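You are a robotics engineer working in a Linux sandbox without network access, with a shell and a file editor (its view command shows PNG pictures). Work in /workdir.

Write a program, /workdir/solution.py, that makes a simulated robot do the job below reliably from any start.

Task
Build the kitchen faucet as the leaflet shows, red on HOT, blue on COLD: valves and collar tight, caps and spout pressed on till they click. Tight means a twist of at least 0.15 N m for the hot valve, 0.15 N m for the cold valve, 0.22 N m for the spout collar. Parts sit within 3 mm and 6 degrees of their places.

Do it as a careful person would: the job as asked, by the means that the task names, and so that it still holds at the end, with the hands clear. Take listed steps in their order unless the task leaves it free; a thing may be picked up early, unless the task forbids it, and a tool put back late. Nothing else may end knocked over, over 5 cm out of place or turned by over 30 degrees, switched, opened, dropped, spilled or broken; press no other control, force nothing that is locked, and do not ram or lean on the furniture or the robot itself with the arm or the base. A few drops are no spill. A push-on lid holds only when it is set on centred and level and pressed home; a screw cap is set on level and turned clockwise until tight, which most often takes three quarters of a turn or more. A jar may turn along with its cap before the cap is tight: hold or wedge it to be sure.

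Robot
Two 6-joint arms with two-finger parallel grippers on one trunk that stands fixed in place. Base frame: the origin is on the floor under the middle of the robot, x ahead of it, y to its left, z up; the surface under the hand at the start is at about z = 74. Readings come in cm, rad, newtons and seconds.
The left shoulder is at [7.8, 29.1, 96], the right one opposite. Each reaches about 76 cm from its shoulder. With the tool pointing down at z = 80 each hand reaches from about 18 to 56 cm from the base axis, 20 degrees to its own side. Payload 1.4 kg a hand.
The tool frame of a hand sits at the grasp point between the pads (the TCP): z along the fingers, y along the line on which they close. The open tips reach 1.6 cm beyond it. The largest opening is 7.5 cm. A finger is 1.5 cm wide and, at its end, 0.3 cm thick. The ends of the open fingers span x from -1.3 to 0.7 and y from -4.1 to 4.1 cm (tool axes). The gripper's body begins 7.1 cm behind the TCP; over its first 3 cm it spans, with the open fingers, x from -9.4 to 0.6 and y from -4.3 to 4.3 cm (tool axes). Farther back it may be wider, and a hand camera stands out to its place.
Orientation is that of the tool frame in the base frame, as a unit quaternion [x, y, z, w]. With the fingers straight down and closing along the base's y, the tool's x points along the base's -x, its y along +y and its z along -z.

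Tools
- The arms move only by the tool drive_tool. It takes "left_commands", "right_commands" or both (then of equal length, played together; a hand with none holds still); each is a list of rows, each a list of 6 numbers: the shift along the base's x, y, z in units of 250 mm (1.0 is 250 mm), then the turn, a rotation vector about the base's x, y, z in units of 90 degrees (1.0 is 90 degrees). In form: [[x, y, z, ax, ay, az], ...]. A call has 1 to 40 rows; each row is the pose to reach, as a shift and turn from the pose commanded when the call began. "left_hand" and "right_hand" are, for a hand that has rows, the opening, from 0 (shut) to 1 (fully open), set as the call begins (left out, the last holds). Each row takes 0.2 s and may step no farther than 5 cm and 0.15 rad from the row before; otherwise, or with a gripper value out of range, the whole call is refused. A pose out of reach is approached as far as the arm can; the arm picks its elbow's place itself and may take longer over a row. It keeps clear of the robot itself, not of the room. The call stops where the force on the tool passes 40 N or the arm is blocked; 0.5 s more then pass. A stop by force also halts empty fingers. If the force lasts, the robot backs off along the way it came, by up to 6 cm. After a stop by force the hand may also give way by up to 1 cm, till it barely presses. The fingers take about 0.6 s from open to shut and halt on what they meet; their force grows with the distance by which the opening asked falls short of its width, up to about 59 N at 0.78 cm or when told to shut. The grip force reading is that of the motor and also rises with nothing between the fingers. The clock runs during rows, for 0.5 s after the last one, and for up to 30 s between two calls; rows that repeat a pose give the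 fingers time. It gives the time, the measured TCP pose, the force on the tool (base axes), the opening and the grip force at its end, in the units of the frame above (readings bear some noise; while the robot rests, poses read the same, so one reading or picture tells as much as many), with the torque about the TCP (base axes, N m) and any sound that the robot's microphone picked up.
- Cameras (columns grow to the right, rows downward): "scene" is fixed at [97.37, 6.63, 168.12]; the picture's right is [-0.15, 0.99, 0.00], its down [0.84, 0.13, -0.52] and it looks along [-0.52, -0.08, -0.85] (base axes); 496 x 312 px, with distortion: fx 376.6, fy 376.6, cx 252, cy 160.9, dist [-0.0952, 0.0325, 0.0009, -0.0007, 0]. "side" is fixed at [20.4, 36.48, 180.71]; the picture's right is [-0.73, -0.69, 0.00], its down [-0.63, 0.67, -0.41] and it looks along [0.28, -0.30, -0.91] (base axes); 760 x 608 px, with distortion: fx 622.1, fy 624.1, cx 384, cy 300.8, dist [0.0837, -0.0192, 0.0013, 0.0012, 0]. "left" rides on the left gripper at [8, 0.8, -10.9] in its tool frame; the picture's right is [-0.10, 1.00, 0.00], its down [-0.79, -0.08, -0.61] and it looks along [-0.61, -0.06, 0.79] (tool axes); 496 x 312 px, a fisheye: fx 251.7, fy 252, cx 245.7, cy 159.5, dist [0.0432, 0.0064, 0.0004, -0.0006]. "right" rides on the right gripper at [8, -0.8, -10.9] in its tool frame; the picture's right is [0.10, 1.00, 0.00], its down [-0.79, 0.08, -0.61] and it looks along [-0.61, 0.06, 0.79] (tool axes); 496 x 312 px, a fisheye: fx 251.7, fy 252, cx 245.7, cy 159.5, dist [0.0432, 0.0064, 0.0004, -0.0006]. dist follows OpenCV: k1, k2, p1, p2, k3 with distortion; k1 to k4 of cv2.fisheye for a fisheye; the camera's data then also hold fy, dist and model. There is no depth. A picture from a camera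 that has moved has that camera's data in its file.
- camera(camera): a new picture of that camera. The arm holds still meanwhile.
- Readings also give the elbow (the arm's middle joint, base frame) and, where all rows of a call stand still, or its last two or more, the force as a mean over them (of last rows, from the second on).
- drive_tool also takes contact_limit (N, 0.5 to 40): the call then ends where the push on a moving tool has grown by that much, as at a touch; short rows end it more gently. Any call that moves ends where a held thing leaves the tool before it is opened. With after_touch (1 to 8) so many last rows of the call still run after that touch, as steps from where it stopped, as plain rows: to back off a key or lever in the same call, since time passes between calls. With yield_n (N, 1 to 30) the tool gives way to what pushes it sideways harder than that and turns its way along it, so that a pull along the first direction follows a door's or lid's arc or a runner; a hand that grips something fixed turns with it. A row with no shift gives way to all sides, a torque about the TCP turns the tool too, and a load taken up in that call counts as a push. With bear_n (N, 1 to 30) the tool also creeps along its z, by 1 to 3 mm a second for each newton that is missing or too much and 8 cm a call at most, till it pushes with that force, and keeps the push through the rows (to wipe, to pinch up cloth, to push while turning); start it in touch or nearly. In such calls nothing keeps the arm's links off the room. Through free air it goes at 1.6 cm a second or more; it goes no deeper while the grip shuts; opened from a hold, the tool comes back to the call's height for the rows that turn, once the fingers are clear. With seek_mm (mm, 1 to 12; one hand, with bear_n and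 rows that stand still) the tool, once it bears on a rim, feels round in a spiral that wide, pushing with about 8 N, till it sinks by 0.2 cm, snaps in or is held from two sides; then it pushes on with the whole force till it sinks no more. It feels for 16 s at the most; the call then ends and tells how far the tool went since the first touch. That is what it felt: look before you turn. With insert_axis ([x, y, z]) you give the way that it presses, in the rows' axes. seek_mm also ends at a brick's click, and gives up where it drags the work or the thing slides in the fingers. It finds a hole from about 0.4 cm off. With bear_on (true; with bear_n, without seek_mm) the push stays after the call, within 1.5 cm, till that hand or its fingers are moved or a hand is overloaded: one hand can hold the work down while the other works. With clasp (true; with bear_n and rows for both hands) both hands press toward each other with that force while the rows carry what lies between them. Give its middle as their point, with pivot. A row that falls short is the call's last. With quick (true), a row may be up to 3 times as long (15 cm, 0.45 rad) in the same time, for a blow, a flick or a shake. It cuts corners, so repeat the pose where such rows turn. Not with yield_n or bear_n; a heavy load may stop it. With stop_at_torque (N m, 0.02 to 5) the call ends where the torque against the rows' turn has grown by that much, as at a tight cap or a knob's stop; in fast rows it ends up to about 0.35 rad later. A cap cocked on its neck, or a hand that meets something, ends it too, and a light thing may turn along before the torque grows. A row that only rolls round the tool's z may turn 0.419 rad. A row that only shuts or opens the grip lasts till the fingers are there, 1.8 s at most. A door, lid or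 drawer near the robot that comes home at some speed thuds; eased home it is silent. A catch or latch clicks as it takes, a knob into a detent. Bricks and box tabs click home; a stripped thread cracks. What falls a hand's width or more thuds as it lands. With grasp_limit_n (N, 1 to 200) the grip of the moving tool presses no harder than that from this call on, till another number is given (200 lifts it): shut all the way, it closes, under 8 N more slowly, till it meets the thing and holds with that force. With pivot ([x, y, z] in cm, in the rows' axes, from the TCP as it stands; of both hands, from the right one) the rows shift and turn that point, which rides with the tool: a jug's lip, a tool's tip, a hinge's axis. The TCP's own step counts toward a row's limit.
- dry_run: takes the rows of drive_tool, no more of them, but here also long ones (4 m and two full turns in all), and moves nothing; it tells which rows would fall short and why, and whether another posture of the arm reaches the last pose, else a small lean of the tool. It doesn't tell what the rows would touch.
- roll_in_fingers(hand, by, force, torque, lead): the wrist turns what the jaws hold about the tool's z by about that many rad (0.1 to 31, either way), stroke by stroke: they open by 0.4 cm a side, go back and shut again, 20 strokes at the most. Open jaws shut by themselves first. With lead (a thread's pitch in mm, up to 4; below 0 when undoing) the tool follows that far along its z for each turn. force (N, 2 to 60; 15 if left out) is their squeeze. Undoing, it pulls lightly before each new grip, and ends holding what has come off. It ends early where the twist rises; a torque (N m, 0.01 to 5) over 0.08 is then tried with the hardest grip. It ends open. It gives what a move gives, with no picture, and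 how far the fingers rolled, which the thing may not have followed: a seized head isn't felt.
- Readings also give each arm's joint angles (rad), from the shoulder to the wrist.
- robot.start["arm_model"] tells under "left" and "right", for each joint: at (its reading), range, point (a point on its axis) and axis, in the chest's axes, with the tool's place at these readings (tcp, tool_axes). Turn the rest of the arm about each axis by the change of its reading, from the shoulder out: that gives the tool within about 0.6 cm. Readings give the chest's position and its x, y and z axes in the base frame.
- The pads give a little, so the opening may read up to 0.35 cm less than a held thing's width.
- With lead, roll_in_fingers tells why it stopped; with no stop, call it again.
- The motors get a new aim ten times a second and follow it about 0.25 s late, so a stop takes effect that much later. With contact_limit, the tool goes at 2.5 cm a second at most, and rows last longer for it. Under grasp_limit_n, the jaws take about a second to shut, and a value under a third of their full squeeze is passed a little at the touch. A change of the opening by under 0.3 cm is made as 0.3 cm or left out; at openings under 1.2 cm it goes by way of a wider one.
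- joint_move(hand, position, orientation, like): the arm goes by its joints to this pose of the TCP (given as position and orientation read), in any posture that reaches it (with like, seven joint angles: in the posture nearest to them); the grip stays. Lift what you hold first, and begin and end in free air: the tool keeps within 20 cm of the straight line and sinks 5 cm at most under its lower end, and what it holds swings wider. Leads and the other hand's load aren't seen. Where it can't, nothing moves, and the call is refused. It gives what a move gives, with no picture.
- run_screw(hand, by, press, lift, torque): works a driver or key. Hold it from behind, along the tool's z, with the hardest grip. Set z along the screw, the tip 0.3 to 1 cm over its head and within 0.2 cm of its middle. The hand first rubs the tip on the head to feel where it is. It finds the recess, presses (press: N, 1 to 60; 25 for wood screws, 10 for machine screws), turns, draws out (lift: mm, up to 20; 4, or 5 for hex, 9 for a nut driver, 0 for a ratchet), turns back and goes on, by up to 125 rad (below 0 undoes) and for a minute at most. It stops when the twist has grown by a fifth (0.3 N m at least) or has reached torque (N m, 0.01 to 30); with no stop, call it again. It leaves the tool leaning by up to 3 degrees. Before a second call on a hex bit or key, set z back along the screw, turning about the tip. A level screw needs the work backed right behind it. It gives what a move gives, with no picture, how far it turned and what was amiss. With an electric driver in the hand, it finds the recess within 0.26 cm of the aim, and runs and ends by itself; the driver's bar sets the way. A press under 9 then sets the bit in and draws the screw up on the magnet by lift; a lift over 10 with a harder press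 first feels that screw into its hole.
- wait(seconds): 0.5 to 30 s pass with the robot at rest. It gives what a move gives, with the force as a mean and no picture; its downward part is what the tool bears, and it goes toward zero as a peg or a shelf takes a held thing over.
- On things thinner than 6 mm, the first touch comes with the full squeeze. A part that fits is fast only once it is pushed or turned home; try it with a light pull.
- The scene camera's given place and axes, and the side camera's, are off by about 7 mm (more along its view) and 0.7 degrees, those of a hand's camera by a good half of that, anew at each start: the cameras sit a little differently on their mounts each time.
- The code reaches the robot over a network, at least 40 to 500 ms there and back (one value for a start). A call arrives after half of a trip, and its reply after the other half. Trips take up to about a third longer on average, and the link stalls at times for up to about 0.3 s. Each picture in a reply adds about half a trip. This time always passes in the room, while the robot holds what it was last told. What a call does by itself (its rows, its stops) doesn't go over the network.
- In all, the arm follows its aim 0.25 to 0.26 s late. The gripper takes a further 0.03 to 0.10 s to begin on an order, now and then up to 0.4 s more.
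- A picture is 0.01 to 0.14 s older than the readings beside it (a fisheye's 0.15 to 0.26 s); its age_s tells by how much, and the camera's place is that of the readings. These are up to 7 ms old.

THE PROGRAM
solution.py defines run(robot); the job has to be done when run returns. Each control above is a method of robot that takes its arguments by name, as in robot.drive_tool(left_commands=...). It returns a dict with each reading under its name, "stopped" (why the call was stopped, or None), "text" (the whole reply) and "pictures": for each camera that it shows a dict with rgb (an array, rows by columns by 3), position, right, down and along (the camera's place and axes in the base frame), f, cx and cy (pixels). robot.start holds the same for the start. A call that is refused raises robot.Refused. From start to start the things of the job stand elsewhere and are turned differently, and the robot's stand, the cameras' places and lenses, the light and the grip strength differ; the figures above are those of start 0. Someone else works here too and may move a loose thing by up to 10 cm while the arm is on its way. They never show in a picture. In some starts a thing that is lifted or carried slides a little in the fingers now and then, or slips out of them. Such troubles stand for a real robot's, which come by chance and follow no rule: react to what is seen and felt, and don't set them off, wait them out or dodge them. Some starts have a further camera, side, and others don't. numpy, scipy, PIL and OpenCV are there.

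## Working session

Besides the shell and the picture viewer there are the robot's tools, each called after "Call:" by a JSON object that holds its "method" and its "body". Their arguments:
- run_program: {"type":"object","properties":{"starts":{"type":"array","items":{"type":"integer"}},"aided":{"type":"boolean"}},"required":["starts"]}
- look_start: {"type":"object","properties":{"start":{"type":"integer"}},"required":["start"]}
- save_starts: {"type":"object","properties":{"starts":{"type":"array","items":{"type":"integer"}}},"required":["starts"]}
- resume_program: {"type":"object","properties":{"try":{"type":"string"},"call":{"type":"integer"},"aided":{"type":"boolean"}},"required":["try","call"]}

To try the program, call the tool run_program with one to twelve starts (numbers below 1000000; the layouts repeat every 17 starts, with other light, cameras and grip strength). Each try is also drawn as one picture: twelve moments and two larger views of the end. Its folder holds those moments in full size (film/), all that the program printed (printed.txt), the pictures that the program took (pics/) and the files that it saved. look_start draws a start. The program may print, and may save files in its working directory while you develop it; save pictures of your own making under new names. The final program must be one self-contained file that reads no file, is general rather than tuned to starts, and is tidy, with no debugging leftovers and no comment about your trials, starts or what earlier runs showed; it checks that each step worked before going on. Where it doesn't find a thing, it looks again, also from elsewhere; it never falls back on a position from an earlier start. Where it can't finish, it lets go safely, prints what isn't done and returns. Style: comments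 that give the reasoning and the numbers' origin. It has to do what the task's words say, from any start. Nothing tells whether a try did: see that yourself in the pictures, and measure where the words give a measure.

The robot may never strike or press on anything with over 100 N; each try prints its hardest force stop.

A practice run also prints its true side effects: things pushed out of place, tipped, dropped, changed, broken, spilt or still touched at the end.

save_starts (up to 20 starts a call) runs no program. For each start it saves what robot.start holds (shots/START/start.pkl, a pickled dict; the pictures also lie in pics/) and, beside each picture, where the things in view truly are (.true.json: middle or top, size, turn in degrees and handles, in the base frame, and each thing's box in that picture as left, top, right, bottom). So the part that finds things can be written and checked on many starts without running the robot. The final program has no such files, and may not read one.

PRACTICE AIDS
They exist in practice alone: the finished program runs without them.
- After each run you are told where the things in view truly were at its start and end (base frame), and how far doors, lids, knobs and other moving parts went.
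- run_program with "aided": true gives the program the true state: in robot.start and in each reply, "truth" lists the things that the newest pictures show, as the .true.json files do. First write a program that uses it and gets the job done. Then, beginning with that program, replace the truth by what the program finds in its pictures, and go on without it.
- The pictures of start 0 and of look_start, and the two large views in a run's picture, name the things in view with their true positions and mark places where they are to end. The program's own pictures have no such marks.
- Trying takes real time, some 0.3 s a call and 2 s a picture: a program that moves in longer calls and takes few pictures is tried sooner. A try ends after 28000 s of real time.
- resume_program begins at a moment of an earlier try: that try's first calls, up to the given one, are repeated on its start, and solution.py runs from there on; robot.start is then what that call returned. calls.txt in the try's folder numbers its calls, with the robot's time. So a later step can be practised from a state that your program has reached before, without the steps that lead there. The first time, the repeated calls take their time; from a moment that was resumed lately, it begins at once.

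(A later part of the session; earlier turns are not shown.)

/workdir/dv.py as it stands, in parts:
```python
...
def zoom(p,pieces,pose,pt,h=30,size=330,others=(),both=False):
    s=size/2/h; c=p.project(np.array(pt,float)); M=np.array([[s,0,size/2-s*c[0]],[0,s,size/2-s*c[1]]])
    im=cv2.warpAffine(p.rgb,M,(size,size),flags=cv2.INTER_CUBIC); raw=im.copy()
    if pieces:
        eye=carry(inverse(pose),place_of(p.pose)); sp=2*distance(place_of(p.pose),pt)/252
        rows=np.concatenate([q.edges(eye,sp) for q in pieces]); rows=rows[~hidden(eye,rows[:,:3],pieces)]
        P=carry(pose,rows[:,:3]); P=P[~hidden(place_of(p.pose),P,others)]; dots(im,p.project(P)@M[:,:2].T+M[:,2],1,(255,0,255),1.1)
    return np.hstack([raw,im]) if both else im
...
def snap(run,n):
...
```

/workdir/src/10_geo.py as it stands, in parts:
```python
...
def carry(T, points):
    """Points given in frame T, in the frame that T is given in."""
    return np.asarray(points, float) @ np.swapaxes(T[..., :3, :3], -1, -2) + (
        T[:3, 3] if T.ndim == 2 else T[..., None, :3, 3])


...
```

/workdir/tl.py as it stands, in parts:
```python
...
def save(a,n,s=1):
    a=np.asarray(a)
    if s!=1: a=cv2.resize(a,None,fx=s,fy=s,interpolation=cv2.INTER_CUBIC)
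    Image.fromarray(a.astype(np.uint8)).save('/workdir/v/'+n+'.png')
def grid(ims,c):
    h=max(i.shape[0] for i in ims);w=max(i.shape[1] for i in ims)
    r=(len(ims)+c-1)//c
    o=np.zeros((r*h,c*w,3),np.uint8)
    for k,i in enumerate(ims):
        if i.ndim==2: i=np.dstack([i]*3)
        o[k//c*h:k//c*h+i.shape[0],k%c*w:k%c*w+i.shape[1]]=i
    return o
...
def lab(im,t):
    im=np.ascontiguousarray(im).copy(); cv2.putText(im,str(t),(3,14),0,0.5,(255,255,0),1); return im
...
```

```bash
cd /workdir; cat dv.py
```

```text
# dev helpers on top of the src modules
import glob,pickle,json,types,time,sys
from tl import st,tr,save,grid,lab,big
for _f in sorted(glob.glob('/workdir/src/*.py')): exec(compile(open(_f).read(),_f,'exec'))
np.set_printoptions(precision=2,suppress=True,linewidth=170)
class FakeRobot:
    def __init__(s,start): s.start=start
def arms_of(start):
    rig=Rig(FakeRobot(start)); return rig,{n:Arm(rig,n) for n in SIDES}
def pic_of(arms,rec):
    a=arms[rec['cam']]; a.rig.readings=rec['r']; p=Picture(a,rec['pic']); p.truth=rec.get('truth'); p.tag=rec.get('tag'); p.n=rec.get('n'); return p
def dots(im,uv,s,col=(255,0,255),r=1.0):
    for u in ((np.asarray(uv).reshape(-1,2)+.5)*s-.5):
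        if abs(u).max()<5000: cv2.circle(im,tuple(np.round(u*16).astype(int).tolist()),int(16*r),col,-1,cv2.LINE_AA,4)
def recs(d): return [pickle.load(open(f,'rb')) for f in sorted(glob.glob(glob.glob(f'/workdir/runs/{d}')[0]+'/snap*.pkl'))]
def load(d):
    R=recs(d); rig,A=arms_of(st(int(d.split('start')[1])%17)); return A,[pic_of(A,r) for r in R]
def overlay(p,pieces,pose,s=2,others=(),im=None,col=(255,0,255)):
    if im is None: im=big(p.rgb,s)
    eye=carry(inverse(pose),place_of(p.pose)); sp=3*min(25,distance(place_of(p.pose),place_of(pose)))/252
    rows=np.concatenate([q.edges(eye,sp) for q in pieces]); rows=rows[~hidden(eye,rows[:,:3],pieces)]
    P=carry(pose,rows[:,:3]); P=P[~hidden(place_of(p.pose),P,others)]; dots(im,p.project(P),s,col); return im
def crop(im,p,pt,s,h=40):
    u,v=np.round((p.project(np.array(pt,float))+.5)*s).astype(int); h=int(h*s)
    return cv2.getRectSubPix(im,(2*h,2*h),(float(u),float(v)))
def calib(A,P,start=None):
    for a in A.values(): find_fingertips(a,[p for p in P if p.arm is a and p.tag=='table'])
    f=spot_faucet([p for p in P if p.tag=='table']) if start is None else start
    S=Scene(f[0][1]); F=S.faucet
    F.fits=[x for x in [Thing(FAUCET,g).fit(p,.7,.05) for p,g in f] if x.support>.45]; mis=calibrate(F)
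    for it in range(3):
        for p in P: p.reckon()
        F.fits=[x for x in [F.fit(p,(.5,.25,.15)[it],(.025,.015,.01)[it]) for p in P] if x.support>.45 and x.count>80]; mis=calibrate(F)
    for p in P: p.reckon()
    return S,mis
def zoom(p,pieces,pose,pt,h=30,size=330,others=(),both=False):
    s=size/2/h; c=p.project(np.array(pt,float)); M=np.array([[s,0,size/2-s*c[0]],[0,s,size/2-s*c[1]]])
    im=cv2.warpAffine(p.rgb,M,(size,size),flags=cv2.INTER_CUBIC); raw=im.copy()
    if pieces:
        eye=carry(inverse(pose),place_of(p.pose)); sp=2*distance(place_of(p.pose),pt)/252
        rows=np.concatenate([q.edges(eye,sp) for q in pieces]); rows=rows[~hidden(eye,rows[:,:3],pieces)]
        P=carry(pose,rows[:,:3]); P=P[~hidden(place_of(p.pose),P,others)]; dots(im,p.project(P)@M[:,:2].T+M[:,2],1,(255,0,255),1.1)
    return np.hstack([raw,im]) if both else im
def tpose(t):
    c=t['centre']; L=t['size'][2]
    if t['tilt']>60: return shift(*c)@spin(Z,math.radians(t['yaw']))@spin(Y,math.pi/2)@shift(z=-L/2)
    return shift(c[0],c[1],t['foot_top_z'][0])@spin(Z,math.radians(t['yaw']))
def refload(i):
    FXY,CAL=pickle.load(open('/workdir/v/ref.pkl','rb')); R=recs(f'018_start{i}'); rig,A=arms_of(st(i))
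    for h in A: A[h].errors=CAL[i][h]
    return shift(*FXY[i]),A,[pic_of(A,r) for r in R]
def mosaic(P,T,hx,hy,z,k=.1,pw=8):
    x,y=np.meshgrid(np.arange(hx,-hx,-k),np.arange(hy,-hy,-k),indexing='ij'); Q=carry(T,np.dstack([x,y,0*x+z])); num=den=0
    for p in P:
        uv=p.project(Q); w=sample(p.free,uv)*(30/np.linalg.norm(Q-place_of(p.pose),axis=-1))**pw; num=num+sample(p.smooth,uv)*w[...,None]; den=den+w
    return (num/(den[...,None]+1e-6)).astype(np.uint8)
def truths(P):
    out=[]
    for p in P:
        for t in p.truth or []:
            if not any(o['name']==t['name'] and distance(o['centre'],t['centre'])<1 for o in out): out.append(t)
    return out
KN={'jumper washer':WASHER,'hot valve':HOT_VALVE,'cold valve':COLD_VALVE,'valve shroud':SHROUD,'cross handle':HANDLE,'hot index cap':HOT_CAP,'cold index cap':COLD_CAP,'spout seal':SEAL,'spout collar':COLLAR,'swan neck spout':SPOUT}
BY={k.name:k for k in PARTS}
def detload(i):
    E,F,sb,vb,lf,L=pickle.load(open(f'/workdir/v/det{i}.pkl','rb')); R=[r for r in recs(f'018_start{i}') if r['tag']!='narrow']; rig,A=arms_of(st(i))
    for h in A: A[h].errors,A[h].fingertips=E[h]
    S=Scene(F); S.spout_board,S.valve_board,S.leaflet=sb,vb,lf; S.loose=[Thing(BY[n],T) for n,T,r in L]
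    S.G=F@inverse(shift(*pickle.load(open('/workdir/v/ref.pkl','rb'))[0][i]))
    return S,A,[pic_of(A,r) for r in R]
def show(q,h=None,size=240,n=3,both=False):
    return [lab(zoom(f.picture,q.shape.pieces,f.pose,q.middle,h=h or 1.25*q.shape.size*252/distance(place_of(f.picture.pose),q.middle),size=size,others=f.picture.own_hand,both=both),f'{q.shape.name} {f.support:.2f}') for f in q.fits[:n]]
FAU={i:v for i,v in enumerate([(53.5,0),(48.5,0),(38.5,-5),(43.5,-5),(43.5,5),(53.5,-5),(53.5,5),(43.5,-5),(38.5,5),(53.5,5),(48.5,5),(53.5,0),(53.5,5),(53.5,-5),(43.5,0),(43.5,0),(53.5,5)])}
def true_thing(t):
    k=KN[t['name']]; c=np.array(t['centre'])
    if k is SPOUT: return Thing(k,shift(*c[:2],c[2]-8.55)@spin(Z,math.radians(t['yaw']+90))@shift(5.5))
    tilt=math.radians(t['tilt']); R=spin(Z,math.radians(t['yaw']))@spin(Y,tilt)
    return Thing(k,shift(*c)@R@shift(*-k.middle))
def true_scene(i):
    rig,A=arms_of(st(i)); S=Scene(shift(*FAU[i])); T=tr(i)
    if i<12:
        D,_,P=detload(i); Gi=inverse(D.G); S.leaflet=Gi@D.leaflet; S.spout_board=Gi@D.spout_board; S.valve_board=Gi@D.valve_board
        for t in truths(P):
            if not any(o['name']==t['name'] and distance(o['centre'],t['centre'])<1 for o in T): T.append(t)
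    else:
        S.leaflet=shift(FAU[i][0]+18,FAU[i][1]+5)
        for t in T:
            if t['name']=='valve board': S.valve_board=shift(*t['centre'][:2])@spin(Z,math.radians(t['yaw']+90))
            if 'swan' in t['name']: S.spout_board=raised(true_thing(t).pose,-75)@inverse(SOCKET); S.spout_board[2,3]=0
    S.loose=[true_thing(t) for t in T if t['name'] in KN]
    if i<12:
        for q in S.loose:
            c=[o for o in D.loose if o.shape is q.shape and distance(carry(Gi,o.middle),q.middle)<1.3]
            if c and (not upright(q.pose) or q.shape is SEAL): q.pose=shift(*(q.middle-carry(Gi,c[0].middle)))@Gi@c[0].pose
    return S,A
def snap(run,n):
    "picture n of a harness run, with the state it was taken in"
    d=glob.glob(f'/workdir/runs/{run}')[0]; r=pickle.load(open(f'{d}/snap{n:04d}.pkl','rb')); r['pic']['rgb']=cv2.imdecode(r['pic']['rgb'],1)
    i=int(d.split('start')[1]); s=st(i%17)
    if i>=17 and os.path.exists(d+'/start.pkl'): s=pickle.load(open(d+'/start.pkl','rb'))
    rig,A=arms_of(s); D=r['state']
    for h in A: A[h].errors,A[h].fingertips=D['cal'][h]; A[h].held=D['held'][h] and Thing(BY[D['held'][h][0]],D['held'][h][1])
    p=pic_of(A,r); p.A=A; p.r=r['r']; p.call=r['call']; p.S=None
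    if D['scene']:
        F,sb,vb,lf,L,B,h=D['scene']; S=p.S=Scene(F); S.spout_board,S.valve_board,S.leaflet,S.hot_is_left=sb,vb,lf,h
        S.loose=[Thing(BY[n],T) for n,T in L]; S.built=[Thing(BY[n],T) for n,T in B]; p.G=F@inverse(shift(*FAU[i%17]))
    return p
def sheet(run,ns,name='s',cols=4,s=1):
    ims=[]
    for n in ns:
        p=snap(run,n); ims.append(lab(cv2.resize(p.rgb,None,fx=s,fy=s,interpolation=cv2.INTER_AREA if s<1 else cv2.INTER_CUBIC),f'{n} {p.arm.name} {p.tag} {p.r["clock"]:.0f}'))
    save(grid(ims,cols),name)
import os
def trace(run):
    f=open(glob.glob(f'/workdir/runs/{run}')[0]+'/trace.pkl','rb'); out=[]
    while True:
        try: out.append(pickle.load(f))
        except Exception: return out
```

```bash
cd /workdir; for k in 1 5 6 10; do echo "=== $k"; grep -E "sink|comb|check|take|measure|next_move seal" runs/024_start$k/log.txt | head -13 | cut -c1-260; done; python3 - <<E
from dv import *
ims=[]
for run,ns in (('024_start3',(48,49,50,51)),('024_start0',(36,37,38,39))):
    for n in ns:
        p=snap(run,n); c=carry(p.S.faucet.pose,(0,0,79.6))
        ims.append(lab(zoom(p,None,None,c,h=45,size=330),f'{run} {n} {p.tag}'))
save(grid(ims,4),'s')
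E
```

```text
=== 1
[120 206s]    next_move seal right grip 0 cost 11.7 tilt 7>8 from [ 53.35 -14.28  74.11] rest (array([33.11, -1.17, 74.  ]), np.True_)
[120 206s]    next_move seal right grip 0 cost 11.7 tilt 7>8 from [ 53.35 -14.28  74.11] rest (array([26.42, 13.54, 74.  ]), np.True_)
[120 206s]    next_move seal right grip 0 cost 11.7 tilt 7>8 from [ 53.35 -14.28  74.11] rest (array([26.42, 13.54, 74.  ]), np.True_)
[126 226s]    next_move seal right grip 0 cost 11.8 tilt 7>8 from [ 53.43 -14.22  74.05] rest (array([26.42, 13.54, 74.  ]), np.True_)
[135 238s]    sink 1.20 2.5 74.73/1 74.51/1 74.40/1 74.01/0 73.91/2 73.84/6 
[138 242s]    take pic 41 0.75/115 0.78/98 0.78/116 width 0.73 force 52.8 hold [0.15 1.39 1.78]
[145 255s]    sink 2.00 3.0 75.00/0 74.70/-0 74.53/-0 74.34/1 74.32/6 74.30/7 foot [-21.9   12.02]
[149 260s]    next_move seal left grip 1 cost 9.6 tilt 0>0 from [26.52 13.56 74.2 ] rest None
[156 277s]    next_move seal left grip 1 cost 9.6 tilt 0>0 from [26.55 13.19 74.21] rest None
[165 291s]    sink 1.20 2.5 74.62/0 74.46/1 74.26/3 74.21/10 74.16/15 
[168 296s]    take pic 44 0.78/115 0.77/116 0.79/120 width 0.73 force 53.3 hold [-0.02 -1.38  1.83]
[174 305s]    measure pic 46 d 0.31 off [-0.21  0.22] z 82.69 hold [-0.17 -1.17  1.81] ['0.56/108 0.57/52', '0.58/108 0.57/52'] err [0.2  0.03 0.09] tilt 1/2 true [48.1, 0.2, 82.8] yaw -75.0
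[179 310s]    measure pic 48 d 0.18 off [-0.04  0.06] z 81.31 hold [-0.19 -1.21  1.72] ['0.56/112 0.56/50'] err [ 0.07 -0.13  0.11] tilt 2/1 true [48.4, 0.2, 81.4] yaw -75.0
=== 5
[127 235s]    next_move seal right grip 1 cost 12.0 tilt 22>23 from [ 62.05 -30.09  75.18] rest (array([ 39.08, -23.22,  74.  ]), np.True_)
[127 235s]    next_move seal right grip 1 cost 12.0 tilt 22>23 from [ 62.05 -30.09  75.18] rest (array([ 42.05, -41.22,  74.  ]), np.True_)
[127 235s]    next_move seal right grip 1 cost 12.0 tilt 22>23 from [ 62.05 -30.09  75.18] rest (array([ 42.05, -41.22,  74.  ]), np.True_)
[133 252s]    next_move seal right grip 1 cost 12.1 tilt 22>23 from [ 62.01 -30.16  75.09] rest (array([ 42.05, -41.22,  74.  ]), np.True_)
[148 275s]    sink 1.20 2.5 75.89/-0 75.34/-0 75.35/-0 75.29/0 75.20/1 75.16/5 
[151 279s]    take pic 44 0.78/93 0.73/111 0.74/118 width 0.62 force 58.5 hold [ 0.71 -1.38  1.81]
[162 295s]    sink 2.00 3.0 74.87/1 74.68/1 74.46/0 74.19/1 74.09/1 73.88/0 73.69/3 73.60/8 73.54/10 foot [-10.24 -35.87]
[166 300s]    next_move seal right grip 1 cost 9.8 tilt 0>0 from [ 41.81 -41.09  74.2 ] rest None
[172 310s]    next_move seal right grip 1 cost 9.9 tilt 0>0 from [ 42.24 -41.07  74.13] rest None
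[181 325s]    sink 1.20 2.5 74.61/0 74.37/1 74.12/0 74.01/3 73.96/6 
[184 329s]    take pic 47 0.74/114 0.79/115 0.74/116 width 0.81 force 58.7 hold [-0.02 -1.38  1.76]
[190 342s]    measure pic 49 d 0.90 off [-0.5  -0.28] z 83.40 hold [-0.06 -1.    1.57] ['0.43/114 0.42/57', '0.56/117 0.52/60'] err [-0.02  0.04  0.09] tilt 9/11 true [53.0, -5.3, 83.5] yaw 35.0
[195 347s]    measure pic 51 d 0.41 off [0.74 0.11] z 81.39 hold [ 0.1  -0.64  1.65] ['0.62/104 0.48/54'] err [-0.07  0.11  0.09] tilt 3/7 true [54.3, -5.0, 81.5] yaw 33.0
=== 6
[124 213s]    next_move seal left grip 0 cost 23.4 tilt 14>23 from [ 29.1  -19.52  74.67] rest None
[131 241s]    next_move seal left grip 1 cost 23.2 tilt 33>23 from [ 29.06 -19.75  74.94] rest None
[138 259s]    take pic 43 0.65/114 0.64/116 0.70/117 width 0.76 force 52.8 hold [ 0.65 -1.39  1.75]
[144 271s]    measure pic 45 d 0.94 off [0.4  0.13] z 82.93 hold [ 0.2  -1.17  1.77] ['0.38/108 0.44/72', '0.66/97 0.52/70'] err [ 0.07 -0.09  0.03] tilt 8/11 true [53.8, 5.2, 83.1] yaw 73.0
[149 276s]    measure pic 47 d 0.12 off [-0.06  0.07] z 81.16 hold [ 0.17 -1.28  1.78] ['0.55/103 0.42/72'] err [ 0.04 -0.04  0.06] tilt 1/3 true [53.4, 5.1, 81.3] yaw 73.0
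[156 284s]    sink 0.85 4.0 81.20/0 81.07/0 80.87/1 80.81/1 80.66/4 80.62/4 80.57/8 foot [-0.09 -0.06]
[174 304s]    sink 3.05 4.0 81.75/-0 81.72/1 81.65/1 81.31/0 81.22/1 81.09/1 80.92/4 80.83/7 80.71/5 80.54/6 80.46/8 80.37/10 
[176 306s]    comb False
[189 319s]    sink 2.94 4.0 81.64/0 81.61/0 81.35/0 81.50/1 81.36/0 81.06/1 80.97/0 80.78/0 80.46/3 80.41/2 80.36/5 
[191 321s]    comb False
[203 337s]    check pic 51 False rating 0.85 ['0.17/93 0.09/85', '0.51/116 0.51/114', '0.52/116 0.52/114'] off [ 0.02 -0.05  1.46] err [ 0.01 -0.01  0.15] tilt 12/16 true [53.5, 5.0, 79.9] yaw 93.0
[203 337s]    next_move seal left grip 0 cost 84.0 tilt 19>23 from [54.07  4.67 80.05] rest None
[209 346s]    next_move seal left grip 1 cost 80.0 tilt 13>23 from [54.23  4.61 79.98] rest None
=== 10
[87 134s]    next_move seal right grip 0 cost 11.9 tilt 38>30 from [ 59.97 -13.52  74.56] rest (array([29.64, -5.33, 74.  ]), np.True_)
[87 134s]    next_move seal right grip 0 cost 11.9 tilt 38>30 from [ 59.97 -13.52  74.56] rest (array([26.6 ,  5.16, 74.  ]), np.True_)
[87 134s]    next_move seal right grip 0 cost 11.9 tilt 38>30 from [ 59.97 -13.52  74.56] rest (array([26.6 ,  5.16, 74.  ]), np.True_)
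[94 178s]    next_move seal right grip 0 cost 11.9 tilt 29>30 from [ 59.76 -13.43  74.64] rest (array([26.6 ,  5.16, 74.  ]), np.True_)
[102 193s]    take pic 31 0.53/117 0.60/117 0.52/118 width 0.78 force 59.4 hold [0.65 1.38 1.58]
[109 206s]    sink 2.00 3.0 74.82/1 74.66/1 74.57/1 74.45/3 74.35/10 74.32/14 foot [-22.08  -0.  ]
[113 211s]    next_move seal left grip 1 cost 9.5 tilt 0>0 from [26.52  5.16 74.2 ] rest None
[120 228s]    next_move seal left grip 1 cost 9.5 tilt 0>0 from [26.8   4.82 74.2 ] rest None
[129 243s]    sink 1.20 2.5 74.61/1 74.52/0 74.33/2 74.29/6 74.23/9 
[132 248s]    take pic 34 0.77/114 0.78/92 0.78/118 width 0.75 force 58.9 hold [-0.01 -1.39  1.92]
[133 250s]    ! stopped in row 5 (left hand): the held thing left the tool; the commanded pose is now the measured one
[134 251s]    insert SETBACK stopped in row 5 (left hand): the held thing left the tool; the commanded pose is now the measured one
[134 251s] >> Setback: stopped in row 5 (left hand): the held thing left the tool; the commanded pose is now the measured one
```

View /workdir/v/s.png

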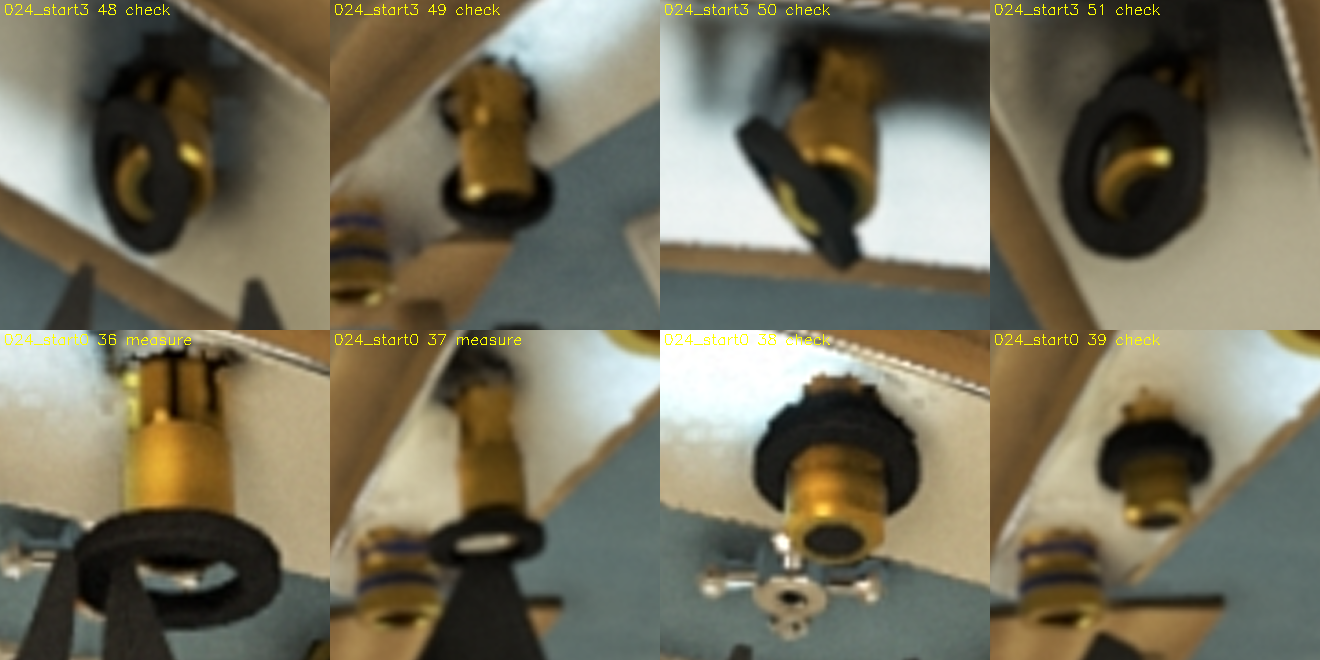

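```bash
cd /workdir; cat src/45_fit.py
```

```text
# ------------------------------------------------------------------ fitting shapes to pictures

BORE, MIRROR = 7, 8      # two more: the dark inside of a hole, and chrome that shows the table when upright
# Typical colours, of which only the differences count. An edge of chrome may go either way.
TINTS = np.array([[85, 105, 112], [150, 115, 65], [170, 125, 30], [150, 30, 35], [30, 50, 130],
                  [25, 25, 25]], float)


def contrast(inner, outer):
    """The colour step to expect across an edge, as a unit vector; zero if any will do."""
    if BORE in (inner, outer) or BLACK in (inner, outer):
        return np.full(3, (outer in (BORE, BLACK)) - float(inner in (BORE, BLACK))) / math.sqrt(3)
    if max(inner, outer) >= PALE:
        return np.zeros(3)
    step = TINTS[inner] - TINTS[outer]
    return unit(step - step.mean())


def edge_rows(points, along, outward, cue):
    return np.hstack(np.broadcast_arrays(points, along, outward, cue))


def carried_edges(pose, rows):
    return np.c_[carry(pose, rows[:, :3]), rows[:, 3:6] @ pose[:3, :3].T, rows[:, 6:9] @ pose[:3, :3].T, rows[:, 9:]]


class Lathe:
    """A piece that is round about its z. Its outline runs from the foot outward, up and inward;
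    each corner (radius, height, material) names the material up to the next. The first and
    the last corner make no rim."""

    def __init__(self, outline, pose=np.eye(4)):
        self.pose, self.back = pose, inverse(pose)
        self.corners, self.materials = np.array([c[:2] for c in outline], float), [c[2] for c in outline[:-1]]
        steps = np.diff(self.corners, axis=0)
        self.normals = unit(np.c_[steps[:, 1], -steps[:, 0]])
        self.low = self.corners[:, 1].min() - 0.1
        closed = np.r_[self.corners, [(self.corners[:, 0].min(), z) for z in self.corners[[-1, 0], 1]]]
        cells = np.round((closed - [0, self.low]) / 0.04).astype(np.int32)
        section = np.zeros(cells.max(0)[::-1] + 3, np.uint8)
        self.section = cv2.erode(cv2.fillPoly(section, [cells], 1), np.ones((3, 3))) > 0

    def contains(self, points):
        local = carry(self.back, points)
        row = np.clip((local[..., 2] - self.low) / 0.04 + 0.5, 0, self.section.shape[0] - 1)
        column = np.minimum(np.hypot(local[..., 0], local[..., 1]) / 0.04 + 0.5, self.section.shape[1] - 1)
        return self.section[row.astype(int), column.astype(int)]

    def material_at(self, points):
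        """The material of the outline's outermost band at each point's height."""
        height = carry(self.back, points)[:, 2:]
        (r, low), high = self.corners[:-1].T, self.corners[1:, 1]
        return np.array(self.materials)[(r * (height >= low) * (height < high)).argmax(1)]

    def edges(self, eye, spacing):
        """Rows of point, direction, outward side and colour step, for the edges that face the eye."""
        eye = carry(self.back, eye)
        rows = [np.zeros((0, 12))]
        for k, (r, z) in enumerate(self.corners[:-1]):
            normal, material = self.normals[k], self.materials[k]
            # The two lines along which the band after this corner is seen edge-on.
            cosine = (r - normal[1] * (eye[2] - z) / (normal[0] + 1e-9)) / (math.hypot(*eye[:2]) + 1e-9)
            if normal[0] > 0.05 and abs(cosine) < 0.98 and material != BORE:
                dr, dz = self.corners[k + 1] - self.corners[k]
                count = round(math.hypot(dr, dz) / spacing)
                share = (np.arange(count)[:, None] + 0.5) / max(count, 1)
                for angle in heading(eye) + math.acos(cosine) * np.array([-1, 1]):
                    out = np.array([math.cos(angle), math.sin(angle), 0])
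                    rows.append(edge_rows((r + share * dr) * out + (z + share * dz) * UP, dr * out + dz * UP,
                                          normal[0] * out + normal[1] * UP, contrast(material, TOP)))
            if k > 0 and r > 0:
                angle = np.linspace(0, 2 * math.pi, max(6, round(2 * math.pi * r / spacing)), endpoint=False)
                out = np.c_[np.cos(angle), np.sin(angle), 0 * angle]
                points, along = r * out + z * UP, np.cross(UP, out)
                before, after = (n[0] * out + n[1] * UP for n in self.normals[k - 1:k + 1])
                below, above = (((eye - points) * n).sum(1) > 0 for n in (before, after))
                earlier = self.materials[k - 1]
                behind = BORE if BORE in (earlier, material) else TOP
                onward = np.cross(after, along)
                for seen, outward, cue in ((below & above, onward, contrast(earlier, material)),
                                           (below & ~above, after, contrast(earlier, behind)),
                                           (above & ~below, before, contrast(material, behind))):
                    rows.append(edge_rows(points, along, outward, cue)[seen])
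        return carried_edges(self.pose, np.concatenate(rows))


class Prism:
    """An upright piece with flat sides; its corners are given anticlockwise."""

    def __init__(self, corners, low, high, material):
        self.corners, self.low, self.high, self.material = np.c_[corners, np.zeros(len(corners))], low, high, material
        self.sides = np.roll(self.corners, -1, 0) - self.corners
        self.normals = unit(np.cross(self.sides, UP))

    def contains(self, points):
        inside = (points @ self.normals.T < (self.corners * self.normals).sum(1) - 0.05).all(-1)
        return inside & (points[..., 2] > self.low + 0.05) & (points[..., 2] < self.high - 0.05)

    def material_at(self, points):
        return np.full(len(points), self.material)

    def edges(self, eye, spacing):
        rows = []
        for k, (corner, side, normal) in enumerate(zip(self.corners, self.sides, self.normals)):
            low, high = corner + self.low * UP, corner + self.high * UP
            for start, way, other in ((low, side, -UP), (high, side, UP), (low, high - low, self.normals[k - 1])):
                facing = int((eye - start) @ normal > 0) + int((eye - start) @ other > 0)
                count = round(np.linalg.norm(way) / spacing / 1.5)
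                if facing and count:
                    points = start + (np.arange(count)[:, None] + 0.5) / count * way
                    rows.append(edge_rows(points, way, normal + other, contrast(self.material, TOP) * (facing == 1)))
        return np.concatenate(rows)


class Bend:
    """A chrome tube bent to half a circle, which stands over its middle in the x-z plane."""

    def __init__(self, middle, radius, thickness):
        self.middle, self.radius, self.thickness = np.array(middle, float), radius, thickness

    def contains(self, points):
        x, y, z = np.moveaxis(points - self.middle, -1, 0)
        return (z > 0) & (np.hypot(np.hypot(x, z) - self.radius, y) < self.thickness - 0.05)

    def material_at(self, points):
        return np.full(len(points), PALE)

    def edges(self, eye, spacing):
        angle = np.linspace(0, math.pi, round(math.pi * self.radius / spacing))
        out = np.c_[np.cos(angle), 0 * angle, np.sin(angle)]
        core, along = self.middle + self.radius * out, np.cross(out, [0, 1, 0])
        aside = unit(np.cross(along, eye - core))
        toward = np.cross(aside, along)
        lean = self.thickness / ((eye - core) * toward).sum(1, keepdims=True)
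        sides = [sign * aside * np.sqrt(np.maximum(1 - lean ** 2, 0)) + lean * toward for sign in (-1, 1)]
        return np.concatenate([edge_rows(core + self.thickness * side, along, side, np.zeros(3)) for side in sides])


class Fingers:
    """A hand's two fingers at this opening, with the body behind them."""

    def __init__(self, opening, pose=np.eye(4)):
        self.opening, self.pose = opening, pose
        z, far, inner, outer = FINGER.T
        outline = np.r_[np.c_[far, inner, z][::-1], np.c_[0 * z + FINGER_NEAR_EDGE, outer, z]]
        self.outlines = [(outline + [0, opening / 2, 0]) * [1, sign, 1] for sign in (1, -1)]

    def contains(self, points):
        x, y, z = np.moveaxis((points - place_of(self.pose)) @ self.pose[:3, :3], -1, 0)
        far, inner, outer = (np.interp(-z, -FINGER[:, 0], column) for column in FINGER.T[1:])
        inner = np.where(z > FINGER[-1, 0], inner + 0.05, -FULL_OPENING)
        return ((z < TIP - 0.05) & (z > -22) & (x > far + 0.05) & (x < FINGER_NEAR_EDGE - 0.05)
                & (np.abs(y) > inner + self.opening / 2) & (np.abs(y) < self.opening / 2 + outer - 0.05))

    def edges(self, eye, spacing):
        """Their outline as the hand's own camera sees it."""
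        rows = []
        for sign, outline in zip((1, -1), self.outlines):
            for start, end in zip(outline[3:], outline[4:]):
                count = math.ceil(distance(start, end) / spacing)
                points = start + (np.arange(count)[:, None] + 0.5) / count * (end - start)
                rows.append(edge_rows(points, end - start, sign * np.cross(eye - start, end - start), contrast(BLACK, TOP)))
        return np.concatenate(rows)


def hidden(eye, points, pieces):
    """Which points have one of the pieces between them and the eye."""
    reach = np.linalg.norm(eye - points, axis=-1)[..., None, None]
    steps = np.minimum(np.geomspace(0.15, 30, 36)[:, None], reach)
    along = points[..., None, :] + steps * unit(eye - points)[..., None, :]
    return np.any([piece.contains(along).any(-1) for piece in pieces], axis=0) & (len(pieces) > 0)


def edges_near(picture, pieces, pose, pivot, width, others):
    """For the shape's visible edges: how far across each the picture's three best edges lie
    (pixels, within width), how clear they are (0 to 1), and how they move with the pivot."""
    eye = place_of(picture.pose)
    local_eye = carry(inverse(pose), eye)
    spacing = 3.0 * distance(eye, place_of(pivot)) / picture.focal[0]
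    rows = np.concatenate([piece.edges(local_eye, spacing) for piece in pieces])
    points, cue = carry(pose, rows[:, :3]), rows[:, 9:]
    pixels = picture.project(points)
    seen = sample(picture.plain, pixels) > 0.99
    seen[seen] = ~(hidden(local_eye, rows[seen, :3], pieces) | hidden(eye, points[seen], list(others) + picture.own_hand))
    if not seen.any():
        return np.zeros((0, 3)), np.zeros((0, 3)), np.zeros((0, 6))
    rows, points, cue, pixels = rows[seen], points[seen], cue[seen], pixels[seen]
    slope = (picture.project(points[:, None] + 0.01 * np.eye(3)) - pixels[:, None]) / 0.01
    along = unit(np.einsum("ni,nij->nj", rows[:, 3:6] @ pose[:3, :3].T, slope))
    across = along[:, ::-1] * [1, -1]
    pull = np.einsum("nij,nj->ni", slope, across)
    side = np.sign((pull * (rows[:, 6:9] @ pose[:3, :3].T)).sum(1))[:, None]
    across, pull = across * side, pull * side

    # Two lines of samples cross each edge: their sum shows steps across it, their difference
    # shows steps along it, which belong to something else.
    offsets = np.arange(-width - 1.5, width + 1.6, 0.5)
    line = pixels[:, None] + offsets[:, None] * across[:, None]
    one, two = sample(picture.smooth, np.array([line - along[:, None], line + along[:, None]]))
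    level = (one + two)[:, 2:-2].mean(-1) / 2 + 20
    step, askew = ((one + two)[:, :-4] - (one + two)[:, 4:]) / 2, (one - two)[:, 2:-2]
    by_cue = cue.any(1)[:, None]
    step, askew = (np.where(by_cue, 1.5 * (v * cue[:, None]).sum(-1), np.linalg.norm(v, axis=-1)) for v in (step, askew))
    clear = np.maximum(step - np.abs(askew), 0) / level * (sample(picture.plain, line[:, 2:-2]) > 0.5)
    before, peak, after = step[:, :-2], step[:, 1:-1], step[:, 2:]
    clear = np.where((peak > before) & (peak >= after), clear[:, 1:-1], 0)
    where = offsets[3:-3] + 0.25 * np.clip((before - after) / np.minimum(before - 2 * peak + after, -1e-6), -1, 1)
    best = np.argsort(-clear / (1 + (offsets[3:-3] / width) ** 2), axis=1)[:, :3]
    where, clear = np.take_along_axis(where, best, 1), np.take_along_axis(clear, best, 1)
    motion = np.c_[pull @ pivot[:3, :3], np.cross(points - place_of(pivot), pull) @ pivot[:3, :3]]
    return where, clear ** 2 / (clear ** 2 + 0.15 ** 2), motion


def offset(A, B):
    """Shift and turn from pose A to pose B, in A's axes."""
    return np.concatenate([place_of(B) - place_of(A), rotvec_between(A, B)], -1) @ np.kron(np.eye(2), A[:3, :3])


class Fit:
    """The pose at which a thing's edges lie best on those in a picture.

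    The thing may be off by about spread: three shifts (cm) along and three turns (rad) about the
    axes of pivot. Afterwards, support is the share of its edges that were found, count how many
    were in view, and doubt the covariance of the pivot's pose."""

    def __init__(self, thing, picture, pivot, spread, others=()):
        self.picture, self.pose, self.pivot, self.support, self.count = picture, thing.pose, pivot, 0.0, 0
        ray = (place_of(pivot) - place_of(picture.pose)) @ pivot[:3, :3]
        pixel = np.linalg.norm(ray) / picture.focal[0]
        wide = np.clip(2.5 * (spread[:3].max() + 2 * spread[3:5].max()) / pixel, 3, 14)
        # The first round starts from many poses, since any edge nearby can trap a single one.
        for width, tries, blurs in ((wide, 60, np.geomspace(wide / 3, 0.8, 7)), (4, 1, (1.5, 1, 0.8, 0.7)),
                                    (2.5, 1, (0.7, 0.6, 0.6))):
            where, clear, motion = edges_near(picture, thing.shape.pieces, self.pose, self.pivot, width, others)
            if len(where) < 8:
                self.support = 0.0
                return
            so_far = offset(pivot, self.pivot)
            moves = np.random.default_rng(0).normal(size=(tries, 6)) * spread * (np.arange(tries) > 0)[:, None]
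            for blur in blurs:
                match = clear * np.exp(-0.5 * ((where - (moves @ motion.T)[..., None]) / blur) ** 2)
                aim, weight = where[np.arange(len(where)), match.argmax(-1)], 0.5 * match.max(-1) / blur ** 2
                sureness = (motion.T * weight[:, None]) @ motion
                pull = (weight * aim) @ motion - so_far / spread ** 2
                moves = np.linalg.solve(sureness + np.diag(spread ** -2), pull[..., None])[..., 0]
            match = (clear * np.exp(-0.5 * ((where - (moves @ motion.T)[..., None]) / 0.8) ** 2)).max(-1)
            best = np.argmax(match.sum(1) - (((moves + so_far) / spread) ** 2).sum(1))
            self.pivot = self.pivot @ frame(moves[best, :3], moves[best, 3:])
            self.pose = self.pivot @ inverse(pivot) @ thing.pose
            self.support, self.count = match[best].mean(), len(where)
        # A third of a pixel of bias in the outline spoils the distance and lean of a small thing.
        bias = pixel / 3 / thing.shape.size
        self.doubt = np.linalg.inv(sureness[best] + 0.1 * np.eye(6)) + np.diag(np.repeat([picture.play, bias + 0.002], 3) ** 2)
        self.doubt[:3, :3] += np.outer(ray, ray) * bias ** 2


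class Shape:
    """Pieces that belong together, with the middle and the radius of the whole."""

    def __init__(self, pieces, middle, size):
        self.pieces, self.middle, self.size = pieces, np.array(middle, float), size


class Thing:
    """A shape at some pose. It can serve as a piece of a larger shape."""

    def __init__(self, shape, pose):
        self.shape, self.pose, self.fits = shape, pose, []
        self.support = self.rating = 0.0

    @property
    def middle(self):
        return carry(self.pose, self.shape.middle)

    def contains(self, points):
        inside = (points - self.middle) ** 2 @ np.ones(3) < (self.shape.size + 0.3) ** 2
        local = carry(inverse(self.pose), points[inside])
        inside[inside] = np.any([piece.contains(local) for piece in self.shape.pieces], axis=0)
        return inside

    def edges(self, eye, spacing):
        eye = carry(inverse(self.pose), eye)
        return carried_edges(self.pose, np.concatenate([piece.edges(eye, spacing) for piece in self.shape.pieces]))

    def fit(self, picture, shifts, turns, others=()):
        return Fit(self, picture, shift(*self.middle), spread_of(shifts, turns), others)

    def located(self, pictures, spread, others=(), pivot=None):
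        """The thing at the pose that suits all pictures, each counted by what it is sure of."""
        pivot = shift(*self.middle) if pivot is None else pivot
        thing = self
        for leeway in (spread, np.minimum(spread, spread_of(0.15, 0.05))):
            fits = [Fit(thing, picture, thing.pose @ inverse(self.pose) @ pivot, leeway, others) for picture in pictures]
            fits = [fit for fit in fits if fit.support > 0]
            total, pull = np.diag(spread ** -2), np.zeros(6)
            for fit in fits:
                weight = np.linalg.inv(fit.doubt) * (fit.support / max(f.support for f in fits)) ** 4
                total, pull = total + weight, pull + weight @ offset(pivot, fit.pivot)
            move = np.linalg.solve(total, pull)
            thing = Thing(self.shape, pivot @ frame(move[:3], move[3:]) @ inverse(pivot) @ self.pose)
        thing.fits = fits
        thing.support = sum(fit.support * fit.count for fit in fits) / (sum(fit.count for fit in fits) + 5)
        return thing


def spread_of(shifts, turns):
    return np.r_[np.broadcast_to(shifts, 3), np.broadcast_to(turns, 3)]


# ------------------------------------------------------------------ searching the table

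CELL = 0.25


class Overview:
    """What the pictures show together at each place and height over a part of the table."""

    def __init__(self, pictures, low, high, cell=CELL, ground=None, trust=lambda eye, points: 1.0):
        """Heights count from ground(places) if that is given, else from the floor.
        trust(eye, points) tells how much a picture from there says about these points."""
        self.pictures, self.trust, self.cell, self.layers = pictures, trust, cell, {}
        self.grid = np.stack(np.meshgrid(*[np.arange(a, b, cell) for a, b in zip(low, high)], indexing="ij"), -1)
        self.ground = ground(self.grid) if ground else np.zeros(self.grid.shape[:2])

    def layer(self, height):
        """Each material's share at this height, near pictures counting most; 0 where none shows it."""
        if height not in self.layers:
            points = np.dstack([self.grid, self.ground + height])
            total, weights = np.zeros(points.shape[:2] + (PALE + 1,), np.float32), np.full(points.shape[:2], 0.03)
            for picture in self.pictures:
                # Weights change slowly, so every fourth cell will do for them.
                eye, few = place_of(picture.pose), points[2::4, 2::4]
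                coarse = (30 / np.linalg.norm(few - eye, axis=-1)) ** 3 * sample(np.full_like(picture.free, 255), picture.project(few))
                coarse[coarse <= 0.1] = 0
                coarse[coarse > 0.1] *= self.trust(eye, few[coarse > 0.1])
                weight = cv2.resize(coarse, points.shape[1::-1])
                seen = weight > 0.02
                pixels = np.full(points.shape[:2] + (2,), -9.0)
                pixels[seen] = picture.project(points[seen])
                weight = (weight * sample(picture.free, pixels)).astype(np.float32)
                total += sample(picture.materials, pixels) * weight[..., None]
                weights += weight
            self.layers[height] = (total / weights[..., None]).astype(np.float32)
        return self.layers[height]

    def match(self, pattern, yaw):
        """Score of a pattern (rows of x, y, height, material, weight) laid on each place."""
        cells = np.round(pattern[:, :2] @ spin(Z, yaw)[:2, :2].T / self.cell).astype(int)
        reach, score = np.abs(cells).max(), 0
        for height, material in np.unique(pattern[:, 2:4], axis=0):
            mine = (pattern[:, 2] == height) & (pattern[:, 3] == material)
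            kernel = np.zeros((2 * reach + 1,) * 2, np.float32)
            np.add.at(kernel, tuple((cells[mine] + reach).T), pattern[mine, 4])
            layer = np.ascontiguousarray(self.layer(height)[..., int(material)])
            score = score + cv2.filter2D(layer, -1, kernel, borderType=cv2.BORDER_CONSTANT)
        return score

    def best(self, pattern, yaws, allowed, least):
        """The pose on the floor of the pattern's best place, if it scores at least that."""
        scores = np.where(allowed, [self.match(pattern, yaw) for yaw in yaws], -np.inf)
        k, i, j = np.unravel_index(scores.argmax(), scores.shape)
        return shift(*self.grid[i, j]) @ spin(Z, yaws[k]) if scores[k, i, j] >= least else None


def patch(half_x, half_y, height, material, weight, at=(0.0, 0.0), hole=(0.0, 0.0)):
    """Pattern rows for a rectangle, or a frame round a hole, whose weights add up to weight."""
    x, y = (v.ravel() for v in np.meshgrid(np.arange(-half_x, half_x + 0.01, CELL), np.arange(-half_y, half_y + 0.01, CELL)))
    kept = (np.abs(x) >= hole[0]) | (np.abs(y) >= hole[1])
    return np.stack(np.broadcast_arrays(x[kept] + at[0], y[kept] + at[1], height, material, weight / kept.sum()), -1)
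```

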